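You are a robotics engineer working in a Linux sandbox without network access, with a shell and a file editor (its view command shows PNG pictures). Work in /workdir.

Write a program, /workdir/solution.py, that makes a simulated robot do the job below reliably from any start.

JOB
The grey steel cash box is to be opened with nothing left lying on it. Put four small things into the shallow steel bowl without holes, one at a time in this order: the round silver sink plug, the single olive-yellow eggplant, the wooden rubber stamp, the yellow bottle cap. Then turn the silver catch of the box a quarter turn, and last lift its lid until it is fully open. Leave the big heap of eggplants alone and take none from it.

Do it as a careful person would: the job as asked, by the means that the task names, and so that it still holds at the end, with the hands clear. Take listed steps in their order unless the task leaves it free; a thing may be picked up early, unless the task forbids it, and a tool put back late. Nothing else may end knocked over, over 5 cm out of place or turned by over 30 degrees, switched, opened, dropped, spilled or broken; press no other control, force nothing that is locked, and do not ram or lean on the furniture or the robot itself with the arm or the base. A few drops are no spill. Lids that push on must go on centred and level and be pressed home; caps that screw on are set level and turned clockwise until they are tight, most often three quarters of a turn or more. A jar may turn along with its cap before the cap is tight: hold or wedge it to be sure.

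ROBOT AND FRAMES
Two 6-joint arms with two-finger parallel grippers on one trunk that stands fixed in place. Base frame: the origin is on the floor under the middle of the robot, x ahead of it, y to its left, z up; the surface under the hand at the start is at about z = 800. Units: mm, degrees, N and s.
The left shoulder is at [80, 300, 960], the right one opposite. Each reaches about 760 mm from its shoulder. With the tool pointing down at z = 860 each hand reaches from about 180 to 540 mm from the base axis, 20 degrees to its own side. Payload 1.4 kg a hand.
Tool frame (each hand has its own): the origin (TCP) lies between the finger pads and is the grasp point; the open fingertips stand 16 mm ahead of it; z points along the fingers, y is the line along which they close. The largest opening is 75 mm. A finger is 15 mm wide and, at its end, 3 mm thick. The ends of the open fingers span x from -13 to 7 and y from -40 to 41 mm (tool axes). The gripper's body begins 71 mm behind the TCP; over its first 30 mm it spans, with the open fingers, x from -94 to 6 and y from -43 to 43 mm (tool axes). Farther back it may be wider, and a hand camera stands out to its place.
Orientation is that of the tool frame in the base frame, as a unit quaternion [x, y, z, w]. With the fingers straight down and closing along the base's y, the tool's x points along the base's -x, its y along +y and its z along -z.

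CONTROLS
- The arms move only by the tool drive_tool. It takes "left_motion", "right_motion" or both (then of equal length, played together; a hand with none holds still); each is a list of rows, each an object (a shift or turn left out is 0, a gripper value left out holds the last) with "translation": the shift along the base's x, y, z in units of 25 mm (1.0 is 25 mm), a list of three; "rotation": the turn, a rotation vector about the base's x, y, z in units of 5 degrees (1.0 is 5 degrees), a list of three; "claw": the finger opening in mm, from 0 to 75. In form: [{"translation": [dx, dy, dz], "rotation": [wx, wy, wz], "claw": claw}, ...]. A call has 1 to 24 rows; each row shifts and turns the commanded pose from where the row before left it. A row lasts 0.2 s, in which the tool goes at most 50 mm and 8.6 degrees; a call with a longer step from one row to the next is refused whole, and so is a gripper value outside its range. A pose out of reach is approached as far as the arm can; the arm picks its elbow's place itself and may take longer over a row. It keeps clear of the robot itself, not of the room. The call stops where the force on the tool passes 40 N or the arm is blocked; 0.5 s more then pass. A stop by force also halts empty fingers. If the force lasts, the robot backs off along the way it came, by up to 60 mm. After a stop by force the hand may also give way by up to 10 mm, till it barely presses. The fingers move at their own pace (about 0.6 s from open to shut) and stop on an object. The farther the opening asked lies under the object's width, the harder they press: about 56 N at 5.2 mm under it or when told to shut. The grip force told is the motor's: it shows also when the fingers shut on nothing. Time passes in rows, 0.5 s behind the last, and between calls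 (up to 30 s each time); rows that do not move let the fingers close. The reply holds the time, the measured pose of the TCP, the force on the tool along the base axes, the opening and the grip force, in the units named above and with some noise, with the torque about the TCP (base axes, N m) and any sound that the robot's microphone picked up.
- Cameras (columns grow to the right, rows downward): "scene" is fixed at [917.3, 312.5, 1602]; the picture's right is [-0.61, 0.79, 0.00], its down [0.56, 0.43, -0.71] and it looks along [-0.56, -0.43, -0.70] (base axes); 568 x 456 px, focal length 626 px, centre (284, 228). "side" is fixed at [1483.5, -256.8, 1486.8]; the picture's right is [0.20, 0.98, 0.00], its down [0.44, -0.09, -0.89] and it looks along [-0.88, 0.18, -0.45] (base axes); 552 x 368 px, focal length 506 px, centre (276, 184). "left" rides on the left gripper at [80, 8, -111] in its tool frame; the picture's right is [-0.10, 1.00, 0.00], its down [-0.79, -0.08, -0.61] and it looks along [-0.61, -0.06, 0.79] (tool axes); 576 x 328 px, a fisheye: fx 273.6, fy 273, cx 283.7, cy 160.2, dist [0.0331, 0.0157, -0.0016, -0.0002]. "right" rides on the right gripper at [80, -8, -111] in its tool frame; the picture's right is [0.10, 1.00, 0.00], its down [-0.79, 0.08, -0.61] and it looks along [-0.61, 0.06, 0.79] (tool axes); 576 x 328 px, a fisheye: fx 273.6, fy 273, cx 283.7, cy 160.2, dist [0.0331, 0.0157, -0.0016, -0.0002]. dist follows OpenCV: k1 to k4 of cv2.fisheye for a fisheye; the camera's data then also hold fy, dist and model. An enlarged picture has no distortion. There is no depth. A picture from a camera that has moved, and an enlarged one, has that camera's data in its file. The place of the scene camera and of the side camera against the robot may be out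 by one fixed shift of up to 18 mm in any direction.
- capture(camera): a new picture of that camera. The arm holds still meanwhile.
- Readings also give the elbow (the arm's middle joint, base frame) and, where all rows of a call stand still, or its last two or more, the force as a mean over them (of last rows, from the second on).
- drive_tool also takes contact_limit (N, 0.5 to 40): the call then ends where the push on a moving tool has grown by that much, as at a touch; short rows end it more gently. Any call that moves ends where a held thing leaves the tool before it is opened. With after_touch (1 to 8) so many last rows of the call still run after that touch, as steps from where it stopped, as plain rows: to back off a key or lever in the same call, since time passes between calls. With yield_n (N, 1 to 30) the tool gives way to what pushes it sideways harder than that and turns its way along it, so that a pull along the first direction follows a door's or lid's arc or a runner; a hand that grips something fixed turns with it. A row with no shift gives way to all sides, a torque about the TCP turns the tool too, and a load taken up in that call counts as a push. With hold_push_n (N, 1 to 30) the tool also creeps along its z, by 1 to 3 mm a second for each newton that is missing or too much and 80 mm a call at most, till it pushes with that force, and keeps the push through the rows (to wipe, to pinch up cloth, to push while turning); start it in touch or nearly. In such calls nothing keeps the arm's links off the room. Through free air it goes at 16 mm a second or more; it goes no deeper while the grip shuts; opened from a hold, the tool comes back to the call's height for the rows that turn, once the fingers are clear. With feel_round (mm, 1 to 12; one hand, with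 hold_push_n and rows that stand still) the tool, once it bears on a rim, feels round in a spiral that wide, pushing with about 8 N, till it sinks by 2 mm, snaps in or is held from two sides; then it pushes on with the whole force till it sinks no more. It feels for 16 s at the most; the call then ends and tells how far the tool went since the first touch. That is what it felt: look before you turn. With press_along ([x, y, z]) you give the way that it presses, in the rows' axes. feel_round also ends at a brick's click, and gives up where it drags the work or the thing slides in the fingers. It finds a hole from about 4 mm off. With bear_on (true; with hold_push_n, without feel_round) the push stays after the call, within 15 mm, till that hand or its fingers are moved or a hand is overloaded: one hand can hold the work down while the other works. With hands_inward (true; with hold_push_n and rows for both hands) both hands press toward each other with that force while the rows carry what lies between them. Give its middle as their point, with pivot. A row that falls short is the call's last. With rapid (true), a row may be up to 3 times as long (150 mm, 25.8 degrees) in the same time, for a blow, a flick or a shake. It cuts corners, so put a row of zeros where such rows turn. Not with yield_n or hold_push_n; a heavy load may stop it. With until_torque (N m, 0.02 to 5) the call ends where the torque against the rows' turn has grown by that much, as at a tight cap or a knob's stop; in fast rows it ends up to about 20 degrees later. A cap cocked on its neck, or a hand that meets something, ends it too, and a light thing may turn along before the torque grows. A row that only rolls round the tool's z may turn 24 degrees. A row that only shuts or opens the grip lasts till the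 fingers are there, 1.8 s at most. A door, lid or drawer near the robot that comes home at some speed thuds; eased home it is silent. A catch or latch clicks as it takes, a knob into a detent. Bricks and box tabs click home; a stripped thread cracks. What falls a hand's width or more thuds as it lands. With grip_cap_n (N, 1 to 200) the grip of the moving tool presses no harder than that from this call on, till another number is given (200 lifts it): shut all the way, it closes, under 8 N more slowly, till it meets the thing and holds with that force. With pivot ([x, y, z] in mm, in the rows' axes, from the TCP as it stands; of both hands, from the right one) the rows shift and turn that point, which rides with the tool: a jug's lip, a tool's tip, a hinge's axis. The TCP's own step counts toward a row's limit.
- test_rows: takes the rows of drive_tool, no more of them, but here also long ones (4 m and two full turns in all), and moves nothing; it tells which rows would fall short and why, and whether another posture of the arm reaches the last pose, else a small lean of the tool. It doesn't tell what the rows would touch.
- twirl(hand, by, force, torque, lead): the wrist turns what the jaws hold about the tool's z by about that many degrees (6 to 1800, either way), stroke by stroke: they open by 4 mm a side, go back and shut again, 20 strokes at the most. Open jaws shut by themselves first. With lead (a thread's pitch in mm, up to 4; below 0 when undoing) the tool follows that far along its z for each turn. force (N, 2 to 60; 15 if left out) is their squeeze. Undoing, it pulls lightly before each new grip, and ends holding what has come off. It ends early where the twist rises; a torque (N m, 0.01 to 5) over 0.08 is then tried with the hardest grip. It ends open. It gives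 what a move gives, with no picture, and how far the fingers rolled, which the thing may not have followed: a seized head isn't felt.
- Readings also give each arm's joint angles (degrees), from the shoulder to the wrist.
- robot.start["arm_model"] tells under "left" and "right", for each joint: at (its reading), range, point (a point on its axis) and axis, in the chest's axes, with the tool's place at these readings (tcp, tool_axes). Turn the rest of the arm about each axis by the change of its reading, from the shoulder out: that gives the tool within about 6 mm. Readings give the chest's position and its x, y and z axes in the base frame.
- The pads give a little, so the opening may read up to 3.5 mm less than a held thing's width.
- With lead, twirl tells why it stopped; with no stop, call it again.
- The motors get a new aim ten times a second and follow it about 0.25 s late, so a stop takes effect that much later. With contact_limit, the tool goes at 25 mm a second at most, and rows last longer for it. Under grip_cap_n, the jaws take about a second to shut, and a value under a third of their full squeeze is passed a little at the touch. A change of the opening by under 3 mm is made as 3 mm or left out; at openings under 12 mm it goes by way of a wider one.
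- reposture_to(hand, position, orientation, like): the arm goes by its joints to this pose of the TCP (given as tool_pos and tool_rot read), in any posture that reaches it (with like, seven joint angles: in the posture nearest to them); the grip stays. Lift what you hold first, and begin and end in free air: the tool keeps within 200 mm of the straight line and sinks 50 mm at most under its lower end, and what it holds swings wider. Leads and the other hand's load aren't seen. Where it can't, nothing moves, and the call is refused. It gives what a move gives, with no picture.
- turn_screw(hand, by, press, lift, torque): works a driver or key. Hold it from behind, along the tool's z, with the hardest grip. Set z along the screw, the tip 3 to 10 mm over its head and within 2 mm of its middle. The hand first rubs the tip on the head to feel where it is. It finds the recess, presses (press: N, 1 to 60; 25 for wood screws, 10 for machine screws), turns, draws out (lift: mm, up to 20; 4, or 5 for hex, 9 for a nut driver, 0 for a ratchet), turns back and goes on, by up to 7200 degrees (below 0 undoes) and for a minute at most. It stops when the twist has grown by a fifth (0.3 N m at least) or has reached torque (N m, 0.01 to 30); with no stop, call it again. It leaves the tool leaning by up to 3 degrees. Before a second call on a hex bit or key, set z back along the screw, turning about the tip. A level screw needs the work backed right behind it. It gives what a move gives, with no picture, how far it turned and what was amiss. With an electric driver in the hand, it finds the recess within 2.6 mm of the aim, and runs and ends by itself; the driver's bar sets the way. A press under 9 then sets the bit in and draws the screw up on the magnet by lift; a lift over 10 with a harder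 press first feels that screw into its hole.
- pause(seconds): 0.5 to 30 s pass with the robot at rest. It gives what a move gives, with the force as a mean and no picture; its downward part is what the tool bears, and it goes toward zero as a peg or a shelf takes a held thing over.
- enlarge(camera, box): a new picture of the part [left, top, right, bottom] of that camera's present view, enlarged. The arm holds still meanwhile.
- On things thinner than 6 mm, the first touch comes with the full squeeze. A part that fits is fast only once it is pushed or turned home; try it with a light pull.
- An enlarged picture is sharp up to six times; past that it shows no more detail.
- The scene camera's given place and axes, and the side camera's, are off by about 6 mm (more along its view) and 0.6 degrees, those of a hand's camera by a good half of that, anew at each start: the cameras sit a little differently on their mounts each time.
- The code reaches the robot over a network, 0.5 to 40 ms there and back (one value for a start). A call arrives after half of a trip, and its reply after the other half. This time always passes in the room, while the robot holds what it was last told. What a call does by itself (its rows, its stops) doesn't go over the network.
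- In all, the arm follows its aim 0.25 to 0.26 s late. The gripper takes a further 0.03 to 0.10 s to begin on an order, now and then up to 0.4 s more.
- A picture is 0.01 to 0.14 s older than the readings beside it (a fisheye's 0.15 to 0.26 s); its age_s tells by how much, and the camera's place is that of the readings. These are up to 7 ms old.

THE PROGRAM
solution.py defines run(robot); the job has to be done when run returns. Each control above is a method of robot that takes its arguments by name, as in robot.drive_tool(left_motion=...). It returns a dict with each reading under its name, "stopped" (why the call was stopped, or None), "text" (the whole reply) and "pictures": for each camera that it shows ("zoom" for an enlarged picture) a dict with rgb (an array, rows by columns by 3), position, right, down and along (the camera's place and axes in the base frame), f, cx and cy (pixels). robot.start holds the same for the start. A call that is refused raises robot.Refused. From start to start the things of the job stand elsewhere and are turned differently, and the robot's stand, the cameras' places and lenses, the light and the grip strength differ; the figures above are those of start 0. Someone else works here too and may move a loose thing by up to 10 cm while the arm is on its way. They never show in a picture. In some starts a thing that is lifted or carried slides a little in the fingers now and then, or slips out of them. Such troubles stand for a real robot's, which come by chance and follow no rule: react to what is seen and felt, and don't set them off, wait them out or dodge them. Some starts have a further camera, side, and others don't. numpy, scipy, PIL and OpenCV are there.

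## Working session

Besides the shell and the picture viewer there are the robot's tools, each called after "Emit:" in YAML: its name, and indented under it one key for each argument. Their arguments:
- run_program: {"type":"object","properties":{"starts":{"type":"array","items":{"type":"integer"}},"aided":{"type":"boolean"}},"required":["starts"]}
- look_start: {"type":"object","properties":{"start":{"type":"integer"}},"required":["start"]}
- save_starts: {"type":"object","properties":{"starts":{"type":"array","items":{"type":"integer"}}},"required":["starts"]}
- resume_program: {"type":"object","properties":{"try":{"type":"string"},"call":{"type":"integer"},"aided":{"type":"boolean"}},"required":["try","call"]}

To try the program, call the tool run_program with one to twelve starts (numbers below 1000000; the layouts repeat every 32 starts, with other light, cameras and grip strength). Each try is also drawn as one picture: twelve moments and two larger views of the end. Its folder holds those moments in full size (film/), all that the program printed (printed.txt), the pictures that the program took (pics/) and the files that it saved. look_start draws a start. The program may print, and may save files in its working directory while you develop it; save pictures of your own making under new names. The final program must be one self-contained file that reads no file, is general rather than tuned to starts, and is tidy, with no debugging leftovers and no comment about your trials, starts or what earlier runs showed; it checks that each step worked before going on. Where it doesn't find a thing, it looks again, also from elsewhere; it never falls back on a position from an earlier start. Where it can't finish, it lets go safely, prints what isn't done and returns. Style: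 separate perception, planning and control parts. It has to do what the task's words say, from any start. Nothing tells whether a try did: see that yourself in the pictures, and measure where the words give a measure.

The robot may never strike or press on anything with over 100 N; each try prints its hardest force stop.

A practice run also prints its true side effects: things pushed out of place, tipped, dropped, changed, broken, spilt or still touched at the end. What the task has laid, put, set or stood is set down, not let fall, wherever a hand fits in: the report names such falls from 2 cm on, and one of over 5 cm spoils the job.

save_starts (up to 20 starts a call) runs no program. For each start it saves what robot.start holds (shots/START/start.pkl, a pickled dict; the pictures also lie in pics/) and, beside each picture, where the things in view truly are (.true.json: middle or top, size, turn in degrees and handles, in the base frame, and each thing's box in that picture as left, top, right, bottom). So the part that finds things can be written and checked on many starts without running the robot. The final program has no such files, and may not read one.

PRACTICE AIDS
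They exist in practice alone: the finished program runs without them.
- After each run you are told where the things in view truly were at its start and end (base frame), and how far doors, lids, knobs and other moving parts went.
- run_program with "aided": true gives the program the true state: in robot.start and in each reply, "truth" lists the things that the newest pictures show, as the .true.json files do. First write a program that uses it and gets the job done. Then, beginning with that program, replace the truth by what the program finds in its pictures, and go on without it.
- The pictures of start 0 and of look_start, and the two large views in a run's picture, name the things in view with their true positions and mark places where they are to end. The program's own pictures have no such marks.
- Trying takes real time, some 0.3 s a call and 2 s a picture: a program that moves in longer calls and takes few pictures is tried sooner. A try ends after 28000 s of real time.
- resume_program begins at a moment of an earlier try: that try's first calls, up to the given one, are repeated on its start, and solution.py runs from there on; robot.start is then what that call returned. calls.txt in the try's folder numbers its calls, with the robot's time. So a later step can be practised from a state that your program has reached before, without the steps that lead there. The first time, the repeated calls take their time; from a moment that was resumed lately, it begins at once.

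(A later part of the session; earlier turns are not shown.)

```bash
cd /workdir && cat dev/parts/60_job.py; cat /tmp/a0.txt; cat dev/build.sh; cat dev/ed.py
```

```text
# ======================================================================================
# Control, part 2: looking. The arms carry their cameras about, and the scene is kept true.
# ======================================================================================

class Watch:
    WORK_MIDDLE, WORK_REACH = np.array([480.0, -50.0, TABLE_Z]), 340.0
    BOX_FOUND, BOX_UNMOVED, BOWL_SURE = 0.48, 0.6, 0.5

    def __init__(self, robot, scene, arms):
        self.scene, self.arms, self.cameras = scene, arms, Cameras(robot)
        self.last_seen, self.doubted = {}, {}

    def park(self):
        for arm in self.arms:
            arm.park()

    def survey(self):
        """Brings the scene up to date with the arms out of the way; what has left its place is sought."""
        scene = self.scene
        self.park()
        if scene.lid_angle > 0:
            self.measure_lid()
        if scene.lid_angle > 0:
            return
        views, lost = self.locate(), {}
        for name, frame in list(scene.things.items()):
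            found = best_of(fit_thing(self.apart_from(unhidden(view, scene, frame), name), SHAPES[name], frame)
                            for view in views)
            if found.score > SHAPES[name].sure + 0.08:
                scene.things[name] = found.frame
            else:
                lost[name] = scene.bowl_holds(name), scene.things.pop(name)
                self.last_seen[name] = frame[:3, 3]
        for name in ("stamp", "cap", "eggplant", "plug"):
            in_bowl, frame = lost.get(name, (False, None))
            if name not in scene.things and not self.seek(name, in_bowl) and in_bowl:
                scene.things[name] = frame      # It lies under the others.
        self.park()

    def locate(self):
        """Finds the box and the bowl where they were, else anew; gives enlarged pictures of both."""
        scene, cameras = self.scene, self.cameras
        if scene.bowl is not None:
            views = self.close_ups()
            box, bowl = fit_box(self.apart_from(views[0]), scene.box), fit_bowl(views[1], scene.bowl)
            if box.score > self.BOX_UNMOVED and bowl.score > self.BOWL_SURE:
                scene.box = box.frame
                scene.move_bowl(bowl.frame[:3, 3])
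                return views
        for name in cameras.fixed:
            cameras.choose(name)
            rough = find_box(cameras.whole(), self.WORK_MIDDLE, self.WORK_REACH).frame
            box = face_box(cameras.zoom(rough[:3, 3] + 50 * UP, 150), rough, scene.catch_angle)
            if box.score > self.BOX_FOUND:
                scene.box = cameras.level_by(box.frame)
                for arm in self.arms:
                    arm.calibration.forget()
                rough = find_bowl(cameras.whole(), self.WORK_MIDDLE, self.WORK_REACH).frame
                bowl = fit_bowl(cameras.zoom(rough[:3, 3] + 25 * UP, 130), rough[:3, 3])
                if bowl.score > self.BOWL_SURE:
                    scene.move_bowl(bowl.frame[:3, 3])
                    return self.close_ups()
        raise Trouble("no fixed camera shows the box and the bowl")

    def close_ups(self):
        zoom = self.cameras.zoom
        return zoom(self.scene.box[:3, 3] + 50 * UP, 150), zoom(self.scene.bowl + 25 * UP, 130)

    def measure_lid(self):
        view = self.cameras.zoom(self.scene.box[:3, 3] + 100 * UP, 200)
        body = fit_open_box(view, self.scene)
        if body.score > 0.4:
            self.scene.box = body.frame
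        angle, _ = find_lid_angle(view, self.scene.box)
        self.scene.lid_angle = angle if angle > 5 else 0.0

    def apart_from(self, view, name=None):
        """A view without the small things, all but the one named."""
        return view.without([part for other, frame in self.scene.things.items() if other != name
                             for part in placed(frame, SHAPES[other].parts)])

    def seek(self, name, in_bowl):
        """Looks for a thing round its last place, then wherever else it may have got to, till it is clearly seen."""
        scene, shape, best = self.scene, SHAPES[name], Finding()
        last = self.last_seen.get(name, scene.box[:3, 3])
        changes = self.cameras.changes() if name in self.last_seen else None

        def possible(frame):
            return changes is None or self.suspect(changes, carry(frame, shape.points), not in_bowl).mean() > 0.3

        places = [] if in_bowl or changes is None else self.places_to_seek(changes, last)
        for view, centre in itertools.chain(self.views_of([last]), self.views_of(places)):
            best = best_of([best, find_thing(self.apart_from(view, name), shape, scene, centre, 130, possible)])
            if best.score > shape.clear:
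                break
        if best.score > 0.8 * shape.sure:
            scene.things[name] = best.frame
        return name in scene.things

    def suspect(self, changes, points, or_hidden):
        """Where the fixed camera's picture has changed; if asked, also on the box and behind it or the bowl."""
        pixels, cover = changes.project(points), copy.copy(changes)
        cover.free = changes.silhouette([*placed(self.scene.box, BOX_PARTS + LID_PARTS), BOWL_PART + self.scene.bowl])
        return changes.shows(pixels) | or_hidden & cover.shows(pixels) & ~self.scene.in_bowl(points)

    def places_to_seek(self, changes, last):
        points = self.WORK_MIDDLE + np.array([(x, y, 0) for x in range(-200, 201, 12) for y in range(-400, 421, 12)])
        points[:, 2] = self.scene.floor(points) + 10
        points = points[self.suspect(changes, points, True)]
        return points[best_apart(-np.linalg.norm(points - last, axis=1), points[:, :2], 110, 9)]

    def views_of(self, centres):
        """Pictures of some places: from the fixed camera, and then from above with the nearer hand's."""
        self.park()
        for centre in centres:
            yield self.cameras.zoom(np.r_[centre[:2], TABLE_Z + 40], 170), centre
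        for centre in centres:
            arm, other = sorted(self.arms, key=lambda arm: np.linalg.norm(arm.chain.points[0] - centre))
            other.park()
            self.calibrate(arm)
            for hand in itertools.islice(arm.plan.lookouts(np.r_[centre[:2], self.scene.floor(centre)], 19, 270), 2):
                arm.go(hand)
                yield self.look(arm)[0], centre

    def look(self, arm):
        """A picture from the hand, and whether the shut box is in it, which then corrects the hand's pose."""
        arm.come_to_rest()
        view, mount = self.cameras.from_hand(arm.side, arm.hand, arm.width), self.cameras.mounts[arm.side]
        doubt = arm.calibration.doubt(arm.q)
        fit = sight_box(view, arm.hand, mount, self.scene.box, doubt)
        least = 0.45 if arm.calibration.trusted else 0.55
        sighted = fit.hits > 25 and fit.share > least and fit.values @ np.linalg.solve(doubt, fit.values) < 60
        if sighted:
            arm.calibration.learn(arm.q, nudged(arm.hand, fit.values), fit.information)
            view.camera = arm.hand @ mount
        return view, sighted

    def calibrate(self, arm):
        """Opens the hand, and shows the box to its camera till two sights in a row agree on where it is."""
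        if arm.width < WIDEST - 2:
            arm.open(WIDEST)
        for hand in arm.plan.lookouts(carry(self.scene.box, BOX_HEIGHT * UP), 36, 275):
            if arm.calibration.trusted:
                break
            arm.go(hand)
            if not self.look(arm)[1]:
                arm.calibration.forget()
        if not arm.calibration.trusted:
            arm.calibration.forget()
            raise Trouble(f"the {arm.side} hand's camera does not see the box where it should be")

    def doubt(self, name, place):
        """Asks for a new survey, unless one has already borne out this place."""
        if np.linalg.norm(self.doubted.get(name, np.inf) - place) > 5:
            self.doubted[name] = place
            raise Trouble(f"the {name} is not seen where it was")

    def check_box(self, arm):
        view, sighted = self.look(arm)
        if not sighted:
            self.doubt("box", self.scene.box[:3, 3])
        return view

    def check_things(self, arm, name):
        """Makes sure that a thing and its neighbours are in their places; gives how far it lies off its own."""
        view, offset = self.look(arm)[0], np.zeros(3)
        for each, frame in self.scene.things.items():
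            shape, part = SHAPES[each], self.apart_from(unhidden(view, self.scene, frame), each)
            in_sight = part.shows(part.project(carry(frame, shape.points))).mean() > 0.7
            if each == name or in_sight and not self.scene.bowl_holds(each):
                found = fit_thing(part, shape, frame, (4, 4, 1.5))
                if found.score < 0.9 * shape.sure:
                    self.doubt(each, frame[:3, 3])
                if each == name and found.score > shape.faint:
                    middle = shape.hold_for(frame).height * UP
                    offset = least_shift(carry(frame, middle), view.eye, carry(found.frame, middle))
        return offset

    def check_bowl(self, arm):
        """Over the bowl: how far it lies off its place, and how far the load has slid down in the fingers."""
        shape, hanging, bowl = SHAPES[arm.load.name], arm.hand @ arm.load.frame, self.scene.bowl
        view = self.cameras.from_hand(arm.side, arm.hand, arm.width)
        held = fit_thing(view, shape, hanging, (1, 1, 6))
        slid = np.clip(hanging[2, 3] - held.frame[2, 3], 0, 20) if held.score > shape.faint else 0.0
        view = view.without(placed(hanging, shape.parts), 6)
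        found = fit_bowl(view, bowl, (6, 6, 4, 1, 1, 0))
        if found.score < self.BOWL_SURE:
            found = fit_bowl(view, find_bowl(view, bowl, 140).frame[:3, 3], (6, 6, 4, 1, 1, 0))
        if found.score < self.BOWL_SURE:
            self.doubt("bowl", bowl)
            return np.zeros(3), slid
        return np.clip(found.frame[:3, 3] - bowl, (-200, -200, -5), (200, 200, 8)), slid

    def check_catch(self, arm):
        angle, score = find_catch_angle(self.check_box(arm), self.scene.box)
        if score < 0.4:
            raise Trouble("the catch is not seen where it was")
        self.scene.catch_angle = min(angle, CATCH_OPEN)


# ======================================================================================
# Control, part 3: the job. Before each step a survey tells what is still to be done.
# ======================================================================================

@dataclass
class Step:
    """A part of the job; the later ones go on without it only if it is not `needed`."""
    title: str
    action: object
    tries: int = 7
    needed: bool = True


class Job:
    def __init__(self, robot):
        self.scene, self.troubles = Scene(), (Trouble, robot.Refused)
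        self.arms = self.worker, self.helper = [Arm(robot, side, self.scene) for side in ("right", "left")]
        self.watch = Watch(robot, self.scene, self.arms)
        self.fallen, self.catch_at_stop = set(), False

    def steps_left(self):
        steps = []
        for name in ORDER:
            move = functools.partial(self.put_in_bowl, name)
            if not self.scene.bowl_holds(name):
                steps.append(Step(f"put the {name} in the bowl", move))
            elif name in self.fallen:
                steps.append(Step(f"set down the {name} that fell into the bowl", move, tries=4, needed=False))
        if not self.catch_at_stop:
            steps.append(Step("turn the catch", self.turn_catch))
        if self.scene.lid_angle < LID_OPEN - 3:
            steps.append(Step("open the lid", self.open_lid))
        return steps

    def run(self):
        tried, steps = collections.Counter(), self.steps_left()
        while any(self.attempt(self.watch.survey) for _ in range(3)):
            steps = self.steps_left()
            step = next((step for step in steps if step.needed or tried[step.title] < step.tries), None)
            if step is None or tried[step.title] == step.tries:
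                break
            tried[step.title] += 1
            self.attempt(step.action)
        print("Not done: " + "; ".join(step.title for step in steps) + "." if steps else "The job is done.")

    def attempt(self, action):
        """Runs an action; after a trouble, sets back what is still held, lets go and rises clear."""
        try:
            action()
            return True
        except self.troubles as trouble:
            print(f"Trouble: {trouble}.")
        for arm in self.arms:
            if not arm.parked:
                with contextlib.suppress(*self.troubles):
                    self.give_back(arm)
                with contextlib.suppress(*self.troubles):
                    arm.load = None
                    arm.open(arm.width + arm.plan.RELEASE)
                    arm.rise(30)
        return False

    # ---- The four small things -------------------------------------------------------

    def put_in_bowl(self, name):
        """Moves a thing to the bowl; one that can't go there at once is first set on the box."""
        if name not in self.scene.things:
            raise Trouble(f"the {name} is not to be seen")
        bowl, box = self.scene.bowl, self.scene.box[:3, 3]
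        for arm, other, target in ((*self.arms, bowl), (*self.arms[::-1], box), (*self.arms, box)):
            other.park()
            self.watch.calibrate(arm)
            grasp = arm.plan.grasp(name, target)
            if grasp:
                self.pick(arm, name, grasp)
                return self.place(arm, target)
        raise Trouble(f"no hand has a way to take the {name}")

    def pick(self, arm, name, grasp):
        shape, frame = SHAPES[name], self.scene.things[name]
        arm.go(grasp.hover)
        offset = self.watch.check_things(arm, name)
        hand = shifted(grasp.hand, offset)
        arm.open(grasp.opening)
        arm.slide(blend(hand, shifted(grasp.hover, offset), 0.25))
        arm.settle(hand)
        arm.grip(shape.force)
        if not -11 < arm.width - shape.hold_for(frame).width < 8:
            raise Trouble(f"the fingers closed to {arm.width:.0f} mm, which is not on the {name}")
        arm.load = Load(name, inverse(arm.hand) @ shifted(self.scene.things.pop(name), offset), arm.width, arm.hand)
        arm.slide(arm.plan.lift(arm.hand, arm.load))

    def check_hold(self, arm):
        if arm.width < arm.load.width / 2:
            name, arm.load = arm.load.name, None
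            self.watch.last_seen[name] = arm.hand[:3, 3]
            self.fallen.add(name)
            raise Trouble(f"the {name} slipped out of the fingers")

    def place(self, arm, target):
        """Carries the load to its target, follows the bowl if that has been moved, and sets the load down."""
        for _ in range(3):
            self.check_hold(arm)
            goal = arm.plan.placing(arm.load, target)
            if goal is None:
                break
            arm.go(shifted(goal, 45 * UP))
            arm.come_to_rest()
            self.check_hold(arm)
            offset, slid = self.watch.check_bowl(arm) if self.scene.in_bowl(target) else (np.zeros(3), 0)
            if np.linalg.norm(offset[:2]) < 12:
                return self.set_down(arm, shifted(goal, offset + slid * UP))
            self.scene.move_bowl(target + offset)
            target = self.scene.bowl
        raise Trouble(f"there is no way to set the {arm.load.name} down")

    def set_down(self, arm, goal):
        load = arm.load
        arm.settle(shifted(goal, 12 * UP))
        arm.slide(shifted(goal, 2 * UP), speed=6, touching=True)
        self.check_hold(arm)
        arm.load, self.scene.things[load.name] = None, goal @ load.frame
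        self.fallen.discard(load.name)
        arm.open(arm.width + arm.plan.RELEASE)
        arm.slide(shifted(arm.hand, 42 * unit(1.5 * UP - goal[:3, 2])))

    def give_back(self, arm):
        """Sets a thing that is still held back where it was taken."""
        if arm.load:
            arm.come_to_rest()
            self.check_hold(arm)
            arm.go(shifted(arm.load.origin, 28 * UP))
            self.set_down(arm, arm.load.origin)

    # ---- The catch and the lid -------------------------------------------------------

    def turn_catch(self):
        """Turns the catch to its stop while the other hand keeps the box from turning along."""
        helper = self.helper
        self.watch.calibrate(self.worker)
        self.worker.park()
        self.watch.calibrate(helper)
        press = helper.plan.press()
        helper.go(shifted(press, 35 * UP))
        self.watch.check_box(helper)
        helper.open(20)
        helper.settle(shifted(press, 15 * UP))
        try:
            helper.bear_down(18)
            lookout = shifted(self.worker.plan.catch_stroke(0.0)[1][0], 25 * UP)
            self.worker.go(lookout)
            self.watch.check_catch(self.worker)
            self.catch_at_stop = any(self.catch_stroke(lookout) for _ in range(3))
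        finally:
            helper.lift_off(45)

    def catch_stroke(self, lookout):
        """Turns the catch as far as the wrist allows; True once it has been brought to its stop."""
        arm = self.worker
        angles, hands = arm.plan.catch_stroke(self.scene.catch_angle)
        arm.go(shifted(hands[0], 25 * UP))
        if self.scene.catch_angle > 10:
            self.watch.look(arm)
        arm.open(24)
        arm.settle(shifted(hands[0], 15 * UP))
        arm.settle(hands[0])
        if arm.hand[2, 3] > hands[0][2, 3] + 6:
            raise Trouble("the fingers do not get down beside the catch's wing")
        arm.grip(30)
        if not 1.5 < arm.width < 14:
            raise Trouble(f"the fingers closed to {arm.width:.0f} mm, which is not on the catch")
        arm.slide(*hands[1:], speed=12, touching=True)
        self.scene.catch_angle = min(angles[-1], CATCH_OPEN)
        arm.open(26)
        arm.slide(shifted(arm.hand, 14 * UP))
        arm.rise(15)
        arm.open(WIDEST)
        arm.go(lookout)
        self.watch.check_catch(arm)
        return angles[-1] > CATCH_OPEN + 4 and self.scene.catch_angle > CATCH_OPEN - 3

    def open_lid(self):
        """Swings the lid up to its stop with one finger under its tab."""
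        arm, shut = self.worker, self.scene.lid_angle == 0
        if shut:
            self.watch.calibrate(arm)
        arm.open(WIDEST)
        approach, swing = arm.plan.lid_stroke()
        arm.go(approach[0])
        if shut:
            self.watch.check_box(arm)
        arm.slide(approach[1])
        arm.settle(approach[2])
        try:
            arm.slide(*swing, speed=9, touching=True)
        finally:
            self.scene.lid_angle = LID_OPEN
            arm.slide(shifted(arm.hand, -60 * arm.hand[:3, 2]))


def run(robot):
    Job(robot).run()
#!/bin/bash
# usage: build.sh [extra files...]
cd /workdir; cat dev/parts/[1-6]*.py "$@" > solution.py; python -c "import ast;ast.parse(open('solution.py').read())" && wc -l solution.py
def sub(path,old,new):
    s=open(path).read();assert s.count(old)==1,(path,old[:60],s.count(old));open(path,'w').write(s.replace(old,new))
def between(path,a,b,new):
    s=open(path).read();i=s.index(a);j=s.index(b,i);open(path,'w').write(s[:i]+new+s[j:])
G,M,V,F,P,C,J=['/workdir/dev/parts/'+n for n in '10_geometry.py 20_models.py 30_vision.py 35_finding.py 40_planning.py 50_control.py 60_job.py'.split()]
```

```bash
cd /workdir && cat dev/parts/10_geometry.py dev/parts/20_models.py
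```

```text
"""Clears the cash box into the bowl, turns its catch and opens its lid.

Perception fits the outlines of known shapes to the pictures: a fixed camera tells where things
are, and each hand's camera, by the box that it sees, where that hand truly is. Planning picks
poses and ways that keep clear of the scene. Control drives the soft arms through them, and
surveys the table before each step, so that what was moved or has slipped is found again.
"""

import collections
import contextlib
import copy
import functools
import itertools
from dataclasses import dataclass, field

import cv2
import numpy as np
from scipy.spatial import ConvexHull
from scipy.spatial.transform import Rotation

# ======================================================================================
# Geometry. Lengths are in mm and angles in degrees; a pose is a 4 x 4 matrix.
# ======================================================================================

UP = np.array([0.0, 0.0, 1.0])


def unit(v):
    v = np.asarray(v, float)
    return v / np.maximum(np.linalg.norm(v, axis=-1, keepdims=True), 1e-9)


def heading(yaw):
    return np.array([np.cos(np.radians(yaw)), np.sin(np.radians(yaw)), 0.0])


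def bearing(v):
    return np.degrees(np.arctan2(v[1], v[0]))


def wrap(angle, period=360.0):
    return (angle + period / 2) % period - period / 2


def turn(rotvec):
    return Rotation.from_rotvec(rotvec, degrees=True).as_matrix()


def turn_between(start, end):
    """The rotation vector, in the base axes, that takes one pose's axes to the other's."""
    return Rotation.from_matrix(end[:3, :3] @ start[:3, :3].T).as_rotvec(degrees=True)


def pose(position=(0, 0, 0), axes=np.eye(3)):
    result = np.eye(4)
    result[:3, :3], result[:3, 3] = axes, position
    return result


def standing(position, yaw=0.0):
    return pose(position, turn(yaw * UP))


def upright(frame):
    return frame[2, 2] > 0.98


def inverse(frame):
    return pose(-frame[:3, 3] @ frame[:3, :3], frame[:3, :3].T)


def carry(frame, points):
    return np.asarray(points, float) @ frame[:3, :3].T + frame[:3, 3]


def shifted(frame, shift):
    return pose(frame[:3, 3] + shift, frame[:3, :3])


def turned_about(frame, point, rotvec):
    axes = turn(rotvec)
    return pose(point - axes @ point, axes) @ frame


def blend(start, end, share):
    return pose(start[:3, 3] + share * (end[:3, 3] - start[:3, 3]),
                turn(share * turn_between(start, end)) @ start[:3, :3])


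def tool_axes(yaw, lean, roll=0.0):
    """Fingers down, then leaned toward the heading `yaw`, then rolled about themselves."""
    return Rotation.from_euler("ZYZ", [yaw, 180 - lean, roll], degrees=True).as_matrix()


def spaced(start, end, step):
    """Points about `step` apart on a line, its two ends left out."""
    start, end = np.asarray(start, float), np.asarray(end, float)
    count = max(1, int(round(np.linalg.norm(end - start) / step)))
    return start + (np.arange(count)[:, None] + 0.5) / count * (end - start)


def ring(radius, height, count):
    angles = np.arange(count) * 2 * np.pi / count
    return np.stack([radius * np.cos(angles), radius * np.sin(angles), np.full(count, float(height))], 1)


def cuboid(low, high):
    return np.array(list(itertools.product(*zip(low, high))), float)


def placed(frame, parts):
    return [carry(frame, part) for part in parts]


def read_tool(reply, side):
    return pose(reply[side + "_tool_pos"], Rotation.from_quat(reply[side + "_tool_rot"]).as_matrix())


class Trouble(Exception):
    """A step did not go as planned."""


# ======================================================================================
# Models of the things, each in a frame at the middle of its foot.
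# ======================================================================================

TABLE_Z = 800.0

# The cash box: x points from the hinge to the front, where the tab and the catch are.
BOX_HALF = np.array([75.0, 100.0])
BOX_HEIGHT = 67.0
TAB_END, TAB_HALF = 93.0, 25.0
HINGE = np.array([-77.0, 0.0, 63.0])
LID_OPEN = 100.0
CATCH_PIVOT = np.array([84.0, 63.0, 69.0])
WING_LOW, WING_HIGH = np.array([-15.0, -1.8, 3.0]), np.array([7.0, 1.8, 16.0])
TONGUE_LOW, TONGUE_HIGH = np.array([-29.0, -5.0, 0.0]), np.array([7.0, 5.0, 3.0])
CATCH_OPEN = 90.0

BOX_PARTS = [cuboid(np.r_[-BOX_HALF, 0], np.r_[BOX_HALF, HINGE[2]])]
LID_PARTS = [cuboid(np.r_[-BOX_HALF, HINGE[2]], np.r_[BOX_HALF, BOX_HEIGHT]),
             cuboid((BOX_HALF[0] - 2, -TAB_HALF, HINGE[2]), (TAB_END, TAB_HALF, BOX_HEIGHT))]
CATCH_PARTS = [cuboid(WING_LOW, WING_HIGH), cuboid(TONGUE_LOW, TONGUE_HIGH)]

# The bowl: the height of its inner side over the distance from its middle.
BOWL_PROFILE = np.array([[0, 3.7], [58, 3.7], [65, 5], [71, 8], [78, 14.5], [97.5, 43]], float)
BOWL_RADIUS, BOWL_HEIGHT = BOWL_PROFILE[-1]
BOWL_PART = np.vstack([ring(radius, height, 36) for radius, height in BOWL_PROFILE[1:]])


def revolved(*profile):
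    return np.vstack([ring(radius, height, 20) for radius, height in profile])


def ball(radius, height):
    angles = np.radians(np.arange(-75, 76, 25))
    return revolved(*zip(radius * np.cos(angles), height + radius * np.sin(angles)))


def block(half, bottom, top, bevel):
    low, high = np.r_[np.negative(half), bottom], np.r_[half, top]
    return np.vstack([cuboid(low + inset, high - inset) for inset in bevel * (1 - np.eye(3))])


@dataclass
class Hold:
    """Where a thing is held: the height on its axis, its width there, and how far past the TCP."""
    height: float
    width: float
    depth: float


@dataclass
class Shape:
    """A small thing: convex parts, colour, least score to count as seen, grip force (N), holds."""
    parts: list
    colour: tuple
    sure: float
    force: float
    hold: Hold
    lying_hold: Hold = None
    tilts: tuple = ()
    yaws: tuple = (0,)
    stalks: tuple = ()

    def __post_init__(self):
        solids = [*self.parts, *self.stalks]
        self.points = np.vstack(solids)
        self.hulls = [np.unique(ConvexHull(solid).equations.round(2), axis=0) for solid in solids]

    @property
    def clear(self):
        """The score from which there is no need to look further."""
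        return self.sure + 0.12

    @property
    def faint(self):
        """The score that is enough where the thing is known to be."""
        return 0.65 * self.sure

    def distance(self, points):
        return np.min([(points @ planes[:, :3].T + planes[:, 3]).max(1) for planes in self.hulls], 0)

    def hold_for(self, frame):
        return self.lying_hold if self.lying_hold and frame[2, 2] < 0.5 else self.hold

    def rests(self):
        """The poses in which it may rest over the origin: the upright ones, and those for each tilt."""
        yield [standing((0, 0, 0), yaw) for yaw in self.yaws]
        for axes in map(turn, self.tilts):
            points = self.points @ axes.T
            lying = pose(-np.r_[points[:, :2].mean(0), points[:, 2].min()], axes)
            yield [standing((0, 0, 0), yaw) @ lying for yaw in range(0, 360, 15)]


# A colour is the range of log(red / green), of log(green / blue) and of the log of the
# brightness, all taken against the table's colour.
ANY_COLOUR = ((-9, 9), (-9, 9), (-9, 9))
BOX_COLOUR = ((-0.05, 0.08), (-0.1, 0.03), (-0.65, -0.2))
SHAPES = {
    "plug": Shape(
        parts=[revolved((20, 0), (34, 5), (34, 6), (27, 8.5), (7, 10)), revolved((5.5, 10), (5.5, 18)),
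               revolved((8, 17), (9.5, 19), (9.5, 24), (6, 27))],
        colour=((-0.9, 0.15), (-0.15, 0.25), (-1.3, 1)), sure=0.55, force=20.0, hold=Hold(22.0, 19.0, 7.0),
        lying_hold=Hold(5.5, 68.0, 3.0), tilts=((20, 0, 0), (45, 0, 0), (138, 0, 0), (110, 0, 0))),
    "eggplant": Shape(
        parts=[ball(15.5, 16.5)], stalks=(revolved((2, 33), (2, 56)),),
        colour=((-0.18, 0.38), (0.3, 1.2), (-1.9, -0.25)), sure=0.36, force=6.0, hold=Hold(16.5, 31.0, 4.0)),
    "stamp": Shape(
        parts=[block((31, 14.5), 2, 19, 2), revolved((9, 19), (7, 34)), revolved((7, 34), (14, 55)), ball(15.5, 62)],
        colour=((0.08, 0.45), (0.2, 0.52), (-1.3, 0.05)), sure=0.42, force=18.0, hold=Hold(62.0, 31.0, 1.0),
        lying_hold=Hold(36.0, 19.0, 6.0), tilts=((90, 0, 0), (0, 110, 0), (72, 0, 0), (108, 0, 0)),
        yaws=tuple(range(0, 180, 15))),
    "cap": Shape(
        parts=[revolved((15.5, 0), (15.5, 12.5), (14.5, 13.5))],
        colour=((0.05, 0.4), (0.5, 1.6), (-0.6, 0.5)), sure=0.3, force=7.0, hold=Hold(7.5, 31.0, 11.0),
        tilts=((40, 0, 0),)),
}
ORDER = list(SHAPES)


@dataclass
class Scene:
    """What is known of the room, in the base frame."""
    box: np.ndarray = None
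    bowl: np.ndarray = None
    things: dict = field(default_factory=dict)
    catch_angle: float = 0.0
    lid_angle: float = 0.0

    def lid(self, angle=None):
        """The box's frame, swung with the lid about the hinge."""
        angle = self.lid_angle if angle is None else angle
        return self.box @ turned_about(np.eye(4), HINGE, [0, -angle, 0])

    def catch(self, angle=None):
        return self.box @ standing(CATCH_PIVOT, self.catch_angle if angle is None else angle)

    def from_bowl(self, points):
        return np.linalg.norm(np.asarray(points)[..., :2] - self.bowl[:2], axis=-1)

    def in_bowl(self, points):
        return self.from_bowl(points) < BOWL_RADIUS

    def floor(self, points):
        """The height of what lies under each point."""
        on_box = (np.abs(carry(inverse(self.box), points)[..., :2]) < BOX_HALF).all(-1)
        return TABLE_Z + np.where(on_box, BOX_HEIGHT, np.interp(self.from_bowl(points), *BOWL_PROFILE.T, right=0))

    def bowl_holds(self, name):
        return name in self.things and self.in_bowl(carry(self.things[name], SHAPES[name].points.mean(0)))

    def move_bowl(self, place):
        """Gives the bowl a new place, and shifts what is in it along."""
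        place = np.r_[place[:2], TABLE_Z]
        for name in list(filter(self.bowl_holds, self.things)):
            self.things[name] = shifted(self.things[name], place - self.bowl)
        self.bowl = place


# The hand, in the tool frame. A finger's y is counted outward from its pad.
FINGER_PARTS = [
    np.array([(7, 0, 15.5), (7, 3, 15.5), (-13, 0, 14), (-13, 3, 14),
              (7, 0, -12), (7, 7.3, -12), (-30, 0, -12), (-30, 3, -12)], float),
    np.array([(7, 0, -12), (7, 7.3, -12), (-30, 0, -12), (-30, 3, -12),
              (7, 0, -71), (7, 26, -55), (7, 26, -71), (-68, 0, -71), (-68, 12, -71)], float),
]
CAMERA_PLACE = np.array([80.0, -8.0, -111.0])
KNUCKLES = np.vstack([spaced((7, -60, -57), (7, 60, -57), 10), spaced((7, -55, -100), (7, 55, -100), 10)])
FINGERTIP = 15.5
WIDEST = 75.0


def finger_parts(opening):
    return [(part + [0, opening / 2, 0]) * [1, side, 1] for side in (-1, 1) for part in FINGER_PARTS]


def hand_points(opening):
    """Points all over the fingers, the gripper's body and its camera."""
    points = []
    for part in finger_parts(opening):
        points += [part] + [spaced(a, b, 14) for a, b in itertools.combinations(part, 2)]
    points.append(np.array(list(itertools.product(np.linspace(-94, 6, 6), np.linspace(-43, 43, 5), (-71, -101)))))
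    points += [ring(32, z, 8) + [-44, 0, 0] for z in (-125, -150, -175)]
    points += [CAMERA_PLACE + cuboid((-14, -14, -18), (20, 14, 8)), spaced(CAMERA_PLACE, (-15, 0, -150), 20)]
    return np.unique((np.vstack(points) / 1.5).round() * 1.5, axis=0)


# ======================================================================================
# Kinematics: the arm as it reads, and the correction to where its hand truly is.
# ======================================================================================

class Chain:
    """Forward and inverse kinematics of one arm."""

    ELBOW, LEAST_BEND = 2, 34.0     # With a straighter elbow the soft arm swings to and fro.

    def __init__(self, model, chest):
        self.joints = [i for i, (low, high) in enumerate(model["range"]) if high > low]
        self.home = np.array(model["at"])[self.joints]
        self.range = np.array(model["range"])[self.joints]
        self.stops = self.range + [1.5, -1.5]
        self.range[self.ELBOW, 0] = self.LEAST_BEND
        self.points = np.array(model["point"])[self.joints] + chest
        self.axes = unit(np.array(model["axis"])[self.joints])
        axes = Rotation.from_matrix(np.array(model["tool_axes"]).T).as_matrix()
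        self.tool = pose(np.array(model["tcp"]) + chest, axes)

    def links(self, q):
        """The tool's pose, and a point on each joint's axis and its direction."""
        frame, points, axes = np.eye(4), [], []
        for point, axis, swing in zip(self.points, self.axes, turn(self.axes * (q - self.home)[:, None])):
            points.append(carry(frame, point))
            axes.append(frame[:3, :3] @ axis)
            frame = frame @ pose(point - swing @ point, swing)
        return frame @ self.tool, np.array(points), np.array(axes)

    def forward(self, q):
        return self.links(q)[0]

    def jacobian(self, q):
        """The tool's pose, and its shift (mm) and turn (degrees) for one degree of each joint."""
        tool, points, axes = self.links(q)
        return tool, np.vstack([np.radians(np.cross(axes, tool[:3, 3] - points)).T, axes.T])

    def solve(self, goal, seed):
        """Joint angles for a pose, whatever the joints' ranges; None if it is out of reach."""
        q, weight = np.array(seed, float), np.array([1, 1, 1, 3, 3, 3.0])
        for _ in range(25):
            tool, jacobian = self.jacobian(q)
            error = np.r_[goal[:3, 3] - tool[:3, 3], turn_between(tool, goal)] * weight
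            if np.abs(error).max() < 0.05:
                return q
            jacobian = jacobian * weight[:, None]
            step = np.linalg.solve(jacobian.T @ jacobian + 0.01 * np.eye(6), jacobian.T @ error)
            q += step * min(1.0, 25 / np.abs(step).max())
        return None

    def margin(self, q):
        return min((q - self.range[:, 0]).min(), (self.range[:, 1] - q).min())


class Calibration:
    """Where the hand truly is for given joint readings.

    A Kalman filter learns an offset for each joint, a shift of the arm's foot and one of
    the tool from every sight of the box; what the last sight leaves over is kept as well.
    """

    PRIOR = np.array([1.5, 1.0, 1.0, 3.5, 3.5, 4.0, 18, 18, 5, 2, 2, 2])
    PLAY = np.array([0.8, 0.8, 0.8, 0.3, 0.3, 0.3])

    def __init__(self, chain):
        self.chain = chain
        self.forget()

    def forget(self):
        self.sights = 0
        self.state = np.zeros(12)
        self.covariance = np.diag(self.PRIOR ** 2)
        self.rest = np.zeros(6)

    @property
    def trusted(self):
        return self.sights >= 2

    def hand(self, q):
        tool = shifted(self.chain.forward(q + self.state[:6]) @ pose(self.state[9:]), self.state[6:9])
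        return shifted(turned_about(tool, tool[:3, 3], self.rest[3:]), self.rest[:3])

    def solve(self, goal, seed):
        goal = shifted(turned_about(goal, goal[:3, 3], -self.rest[3:]), -self.rest[:3] - self.state[6:9])
        q = self.chain.solve(goal @ pose(-self.state[9:]), seed + self.state[:6])
        return None if q is None else q - self.state[:6]

    def slopes(self, q):
        tool, jacobian = self.chain.jacobian(q + self.state[:6])
        return np.hstack([jacobian, np.eye(6)[:, :3], np.vstack([tool[:3, :3], np.zeros((3, 3))])])

    def doubt(self, q):
        """The covariance of the hand's pose (shift, then turn about the TCP)."""
        slopes = self.slopes(q)
        return slopes @ self.covariance @ slopes.T + np.diag(self.PLAY ** 2)

    def learn(self, q, seen, information):
        """Takes in a sight of the hand's pose, given with the inverse of its covariance."""
        self.rest = np.zeros(6)
        hand, slopes = self.hand(q), self.slopes(q)
        error = np.r_[seen[:3, 3] - hand[:3, 3], turn_between(hand, seen)]
        weight = np.linalg.solve(np.eye(6) + information @ self.doubt(q), information)
        gain = self.covariance @ slopes.T @ weight
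        self.state += gain @ error
        self.covariance -= gain @ slopes @ self.covariance
        self.rest = self.PLAY ** 2 * (weight @ error)
        self.sights += 1
```

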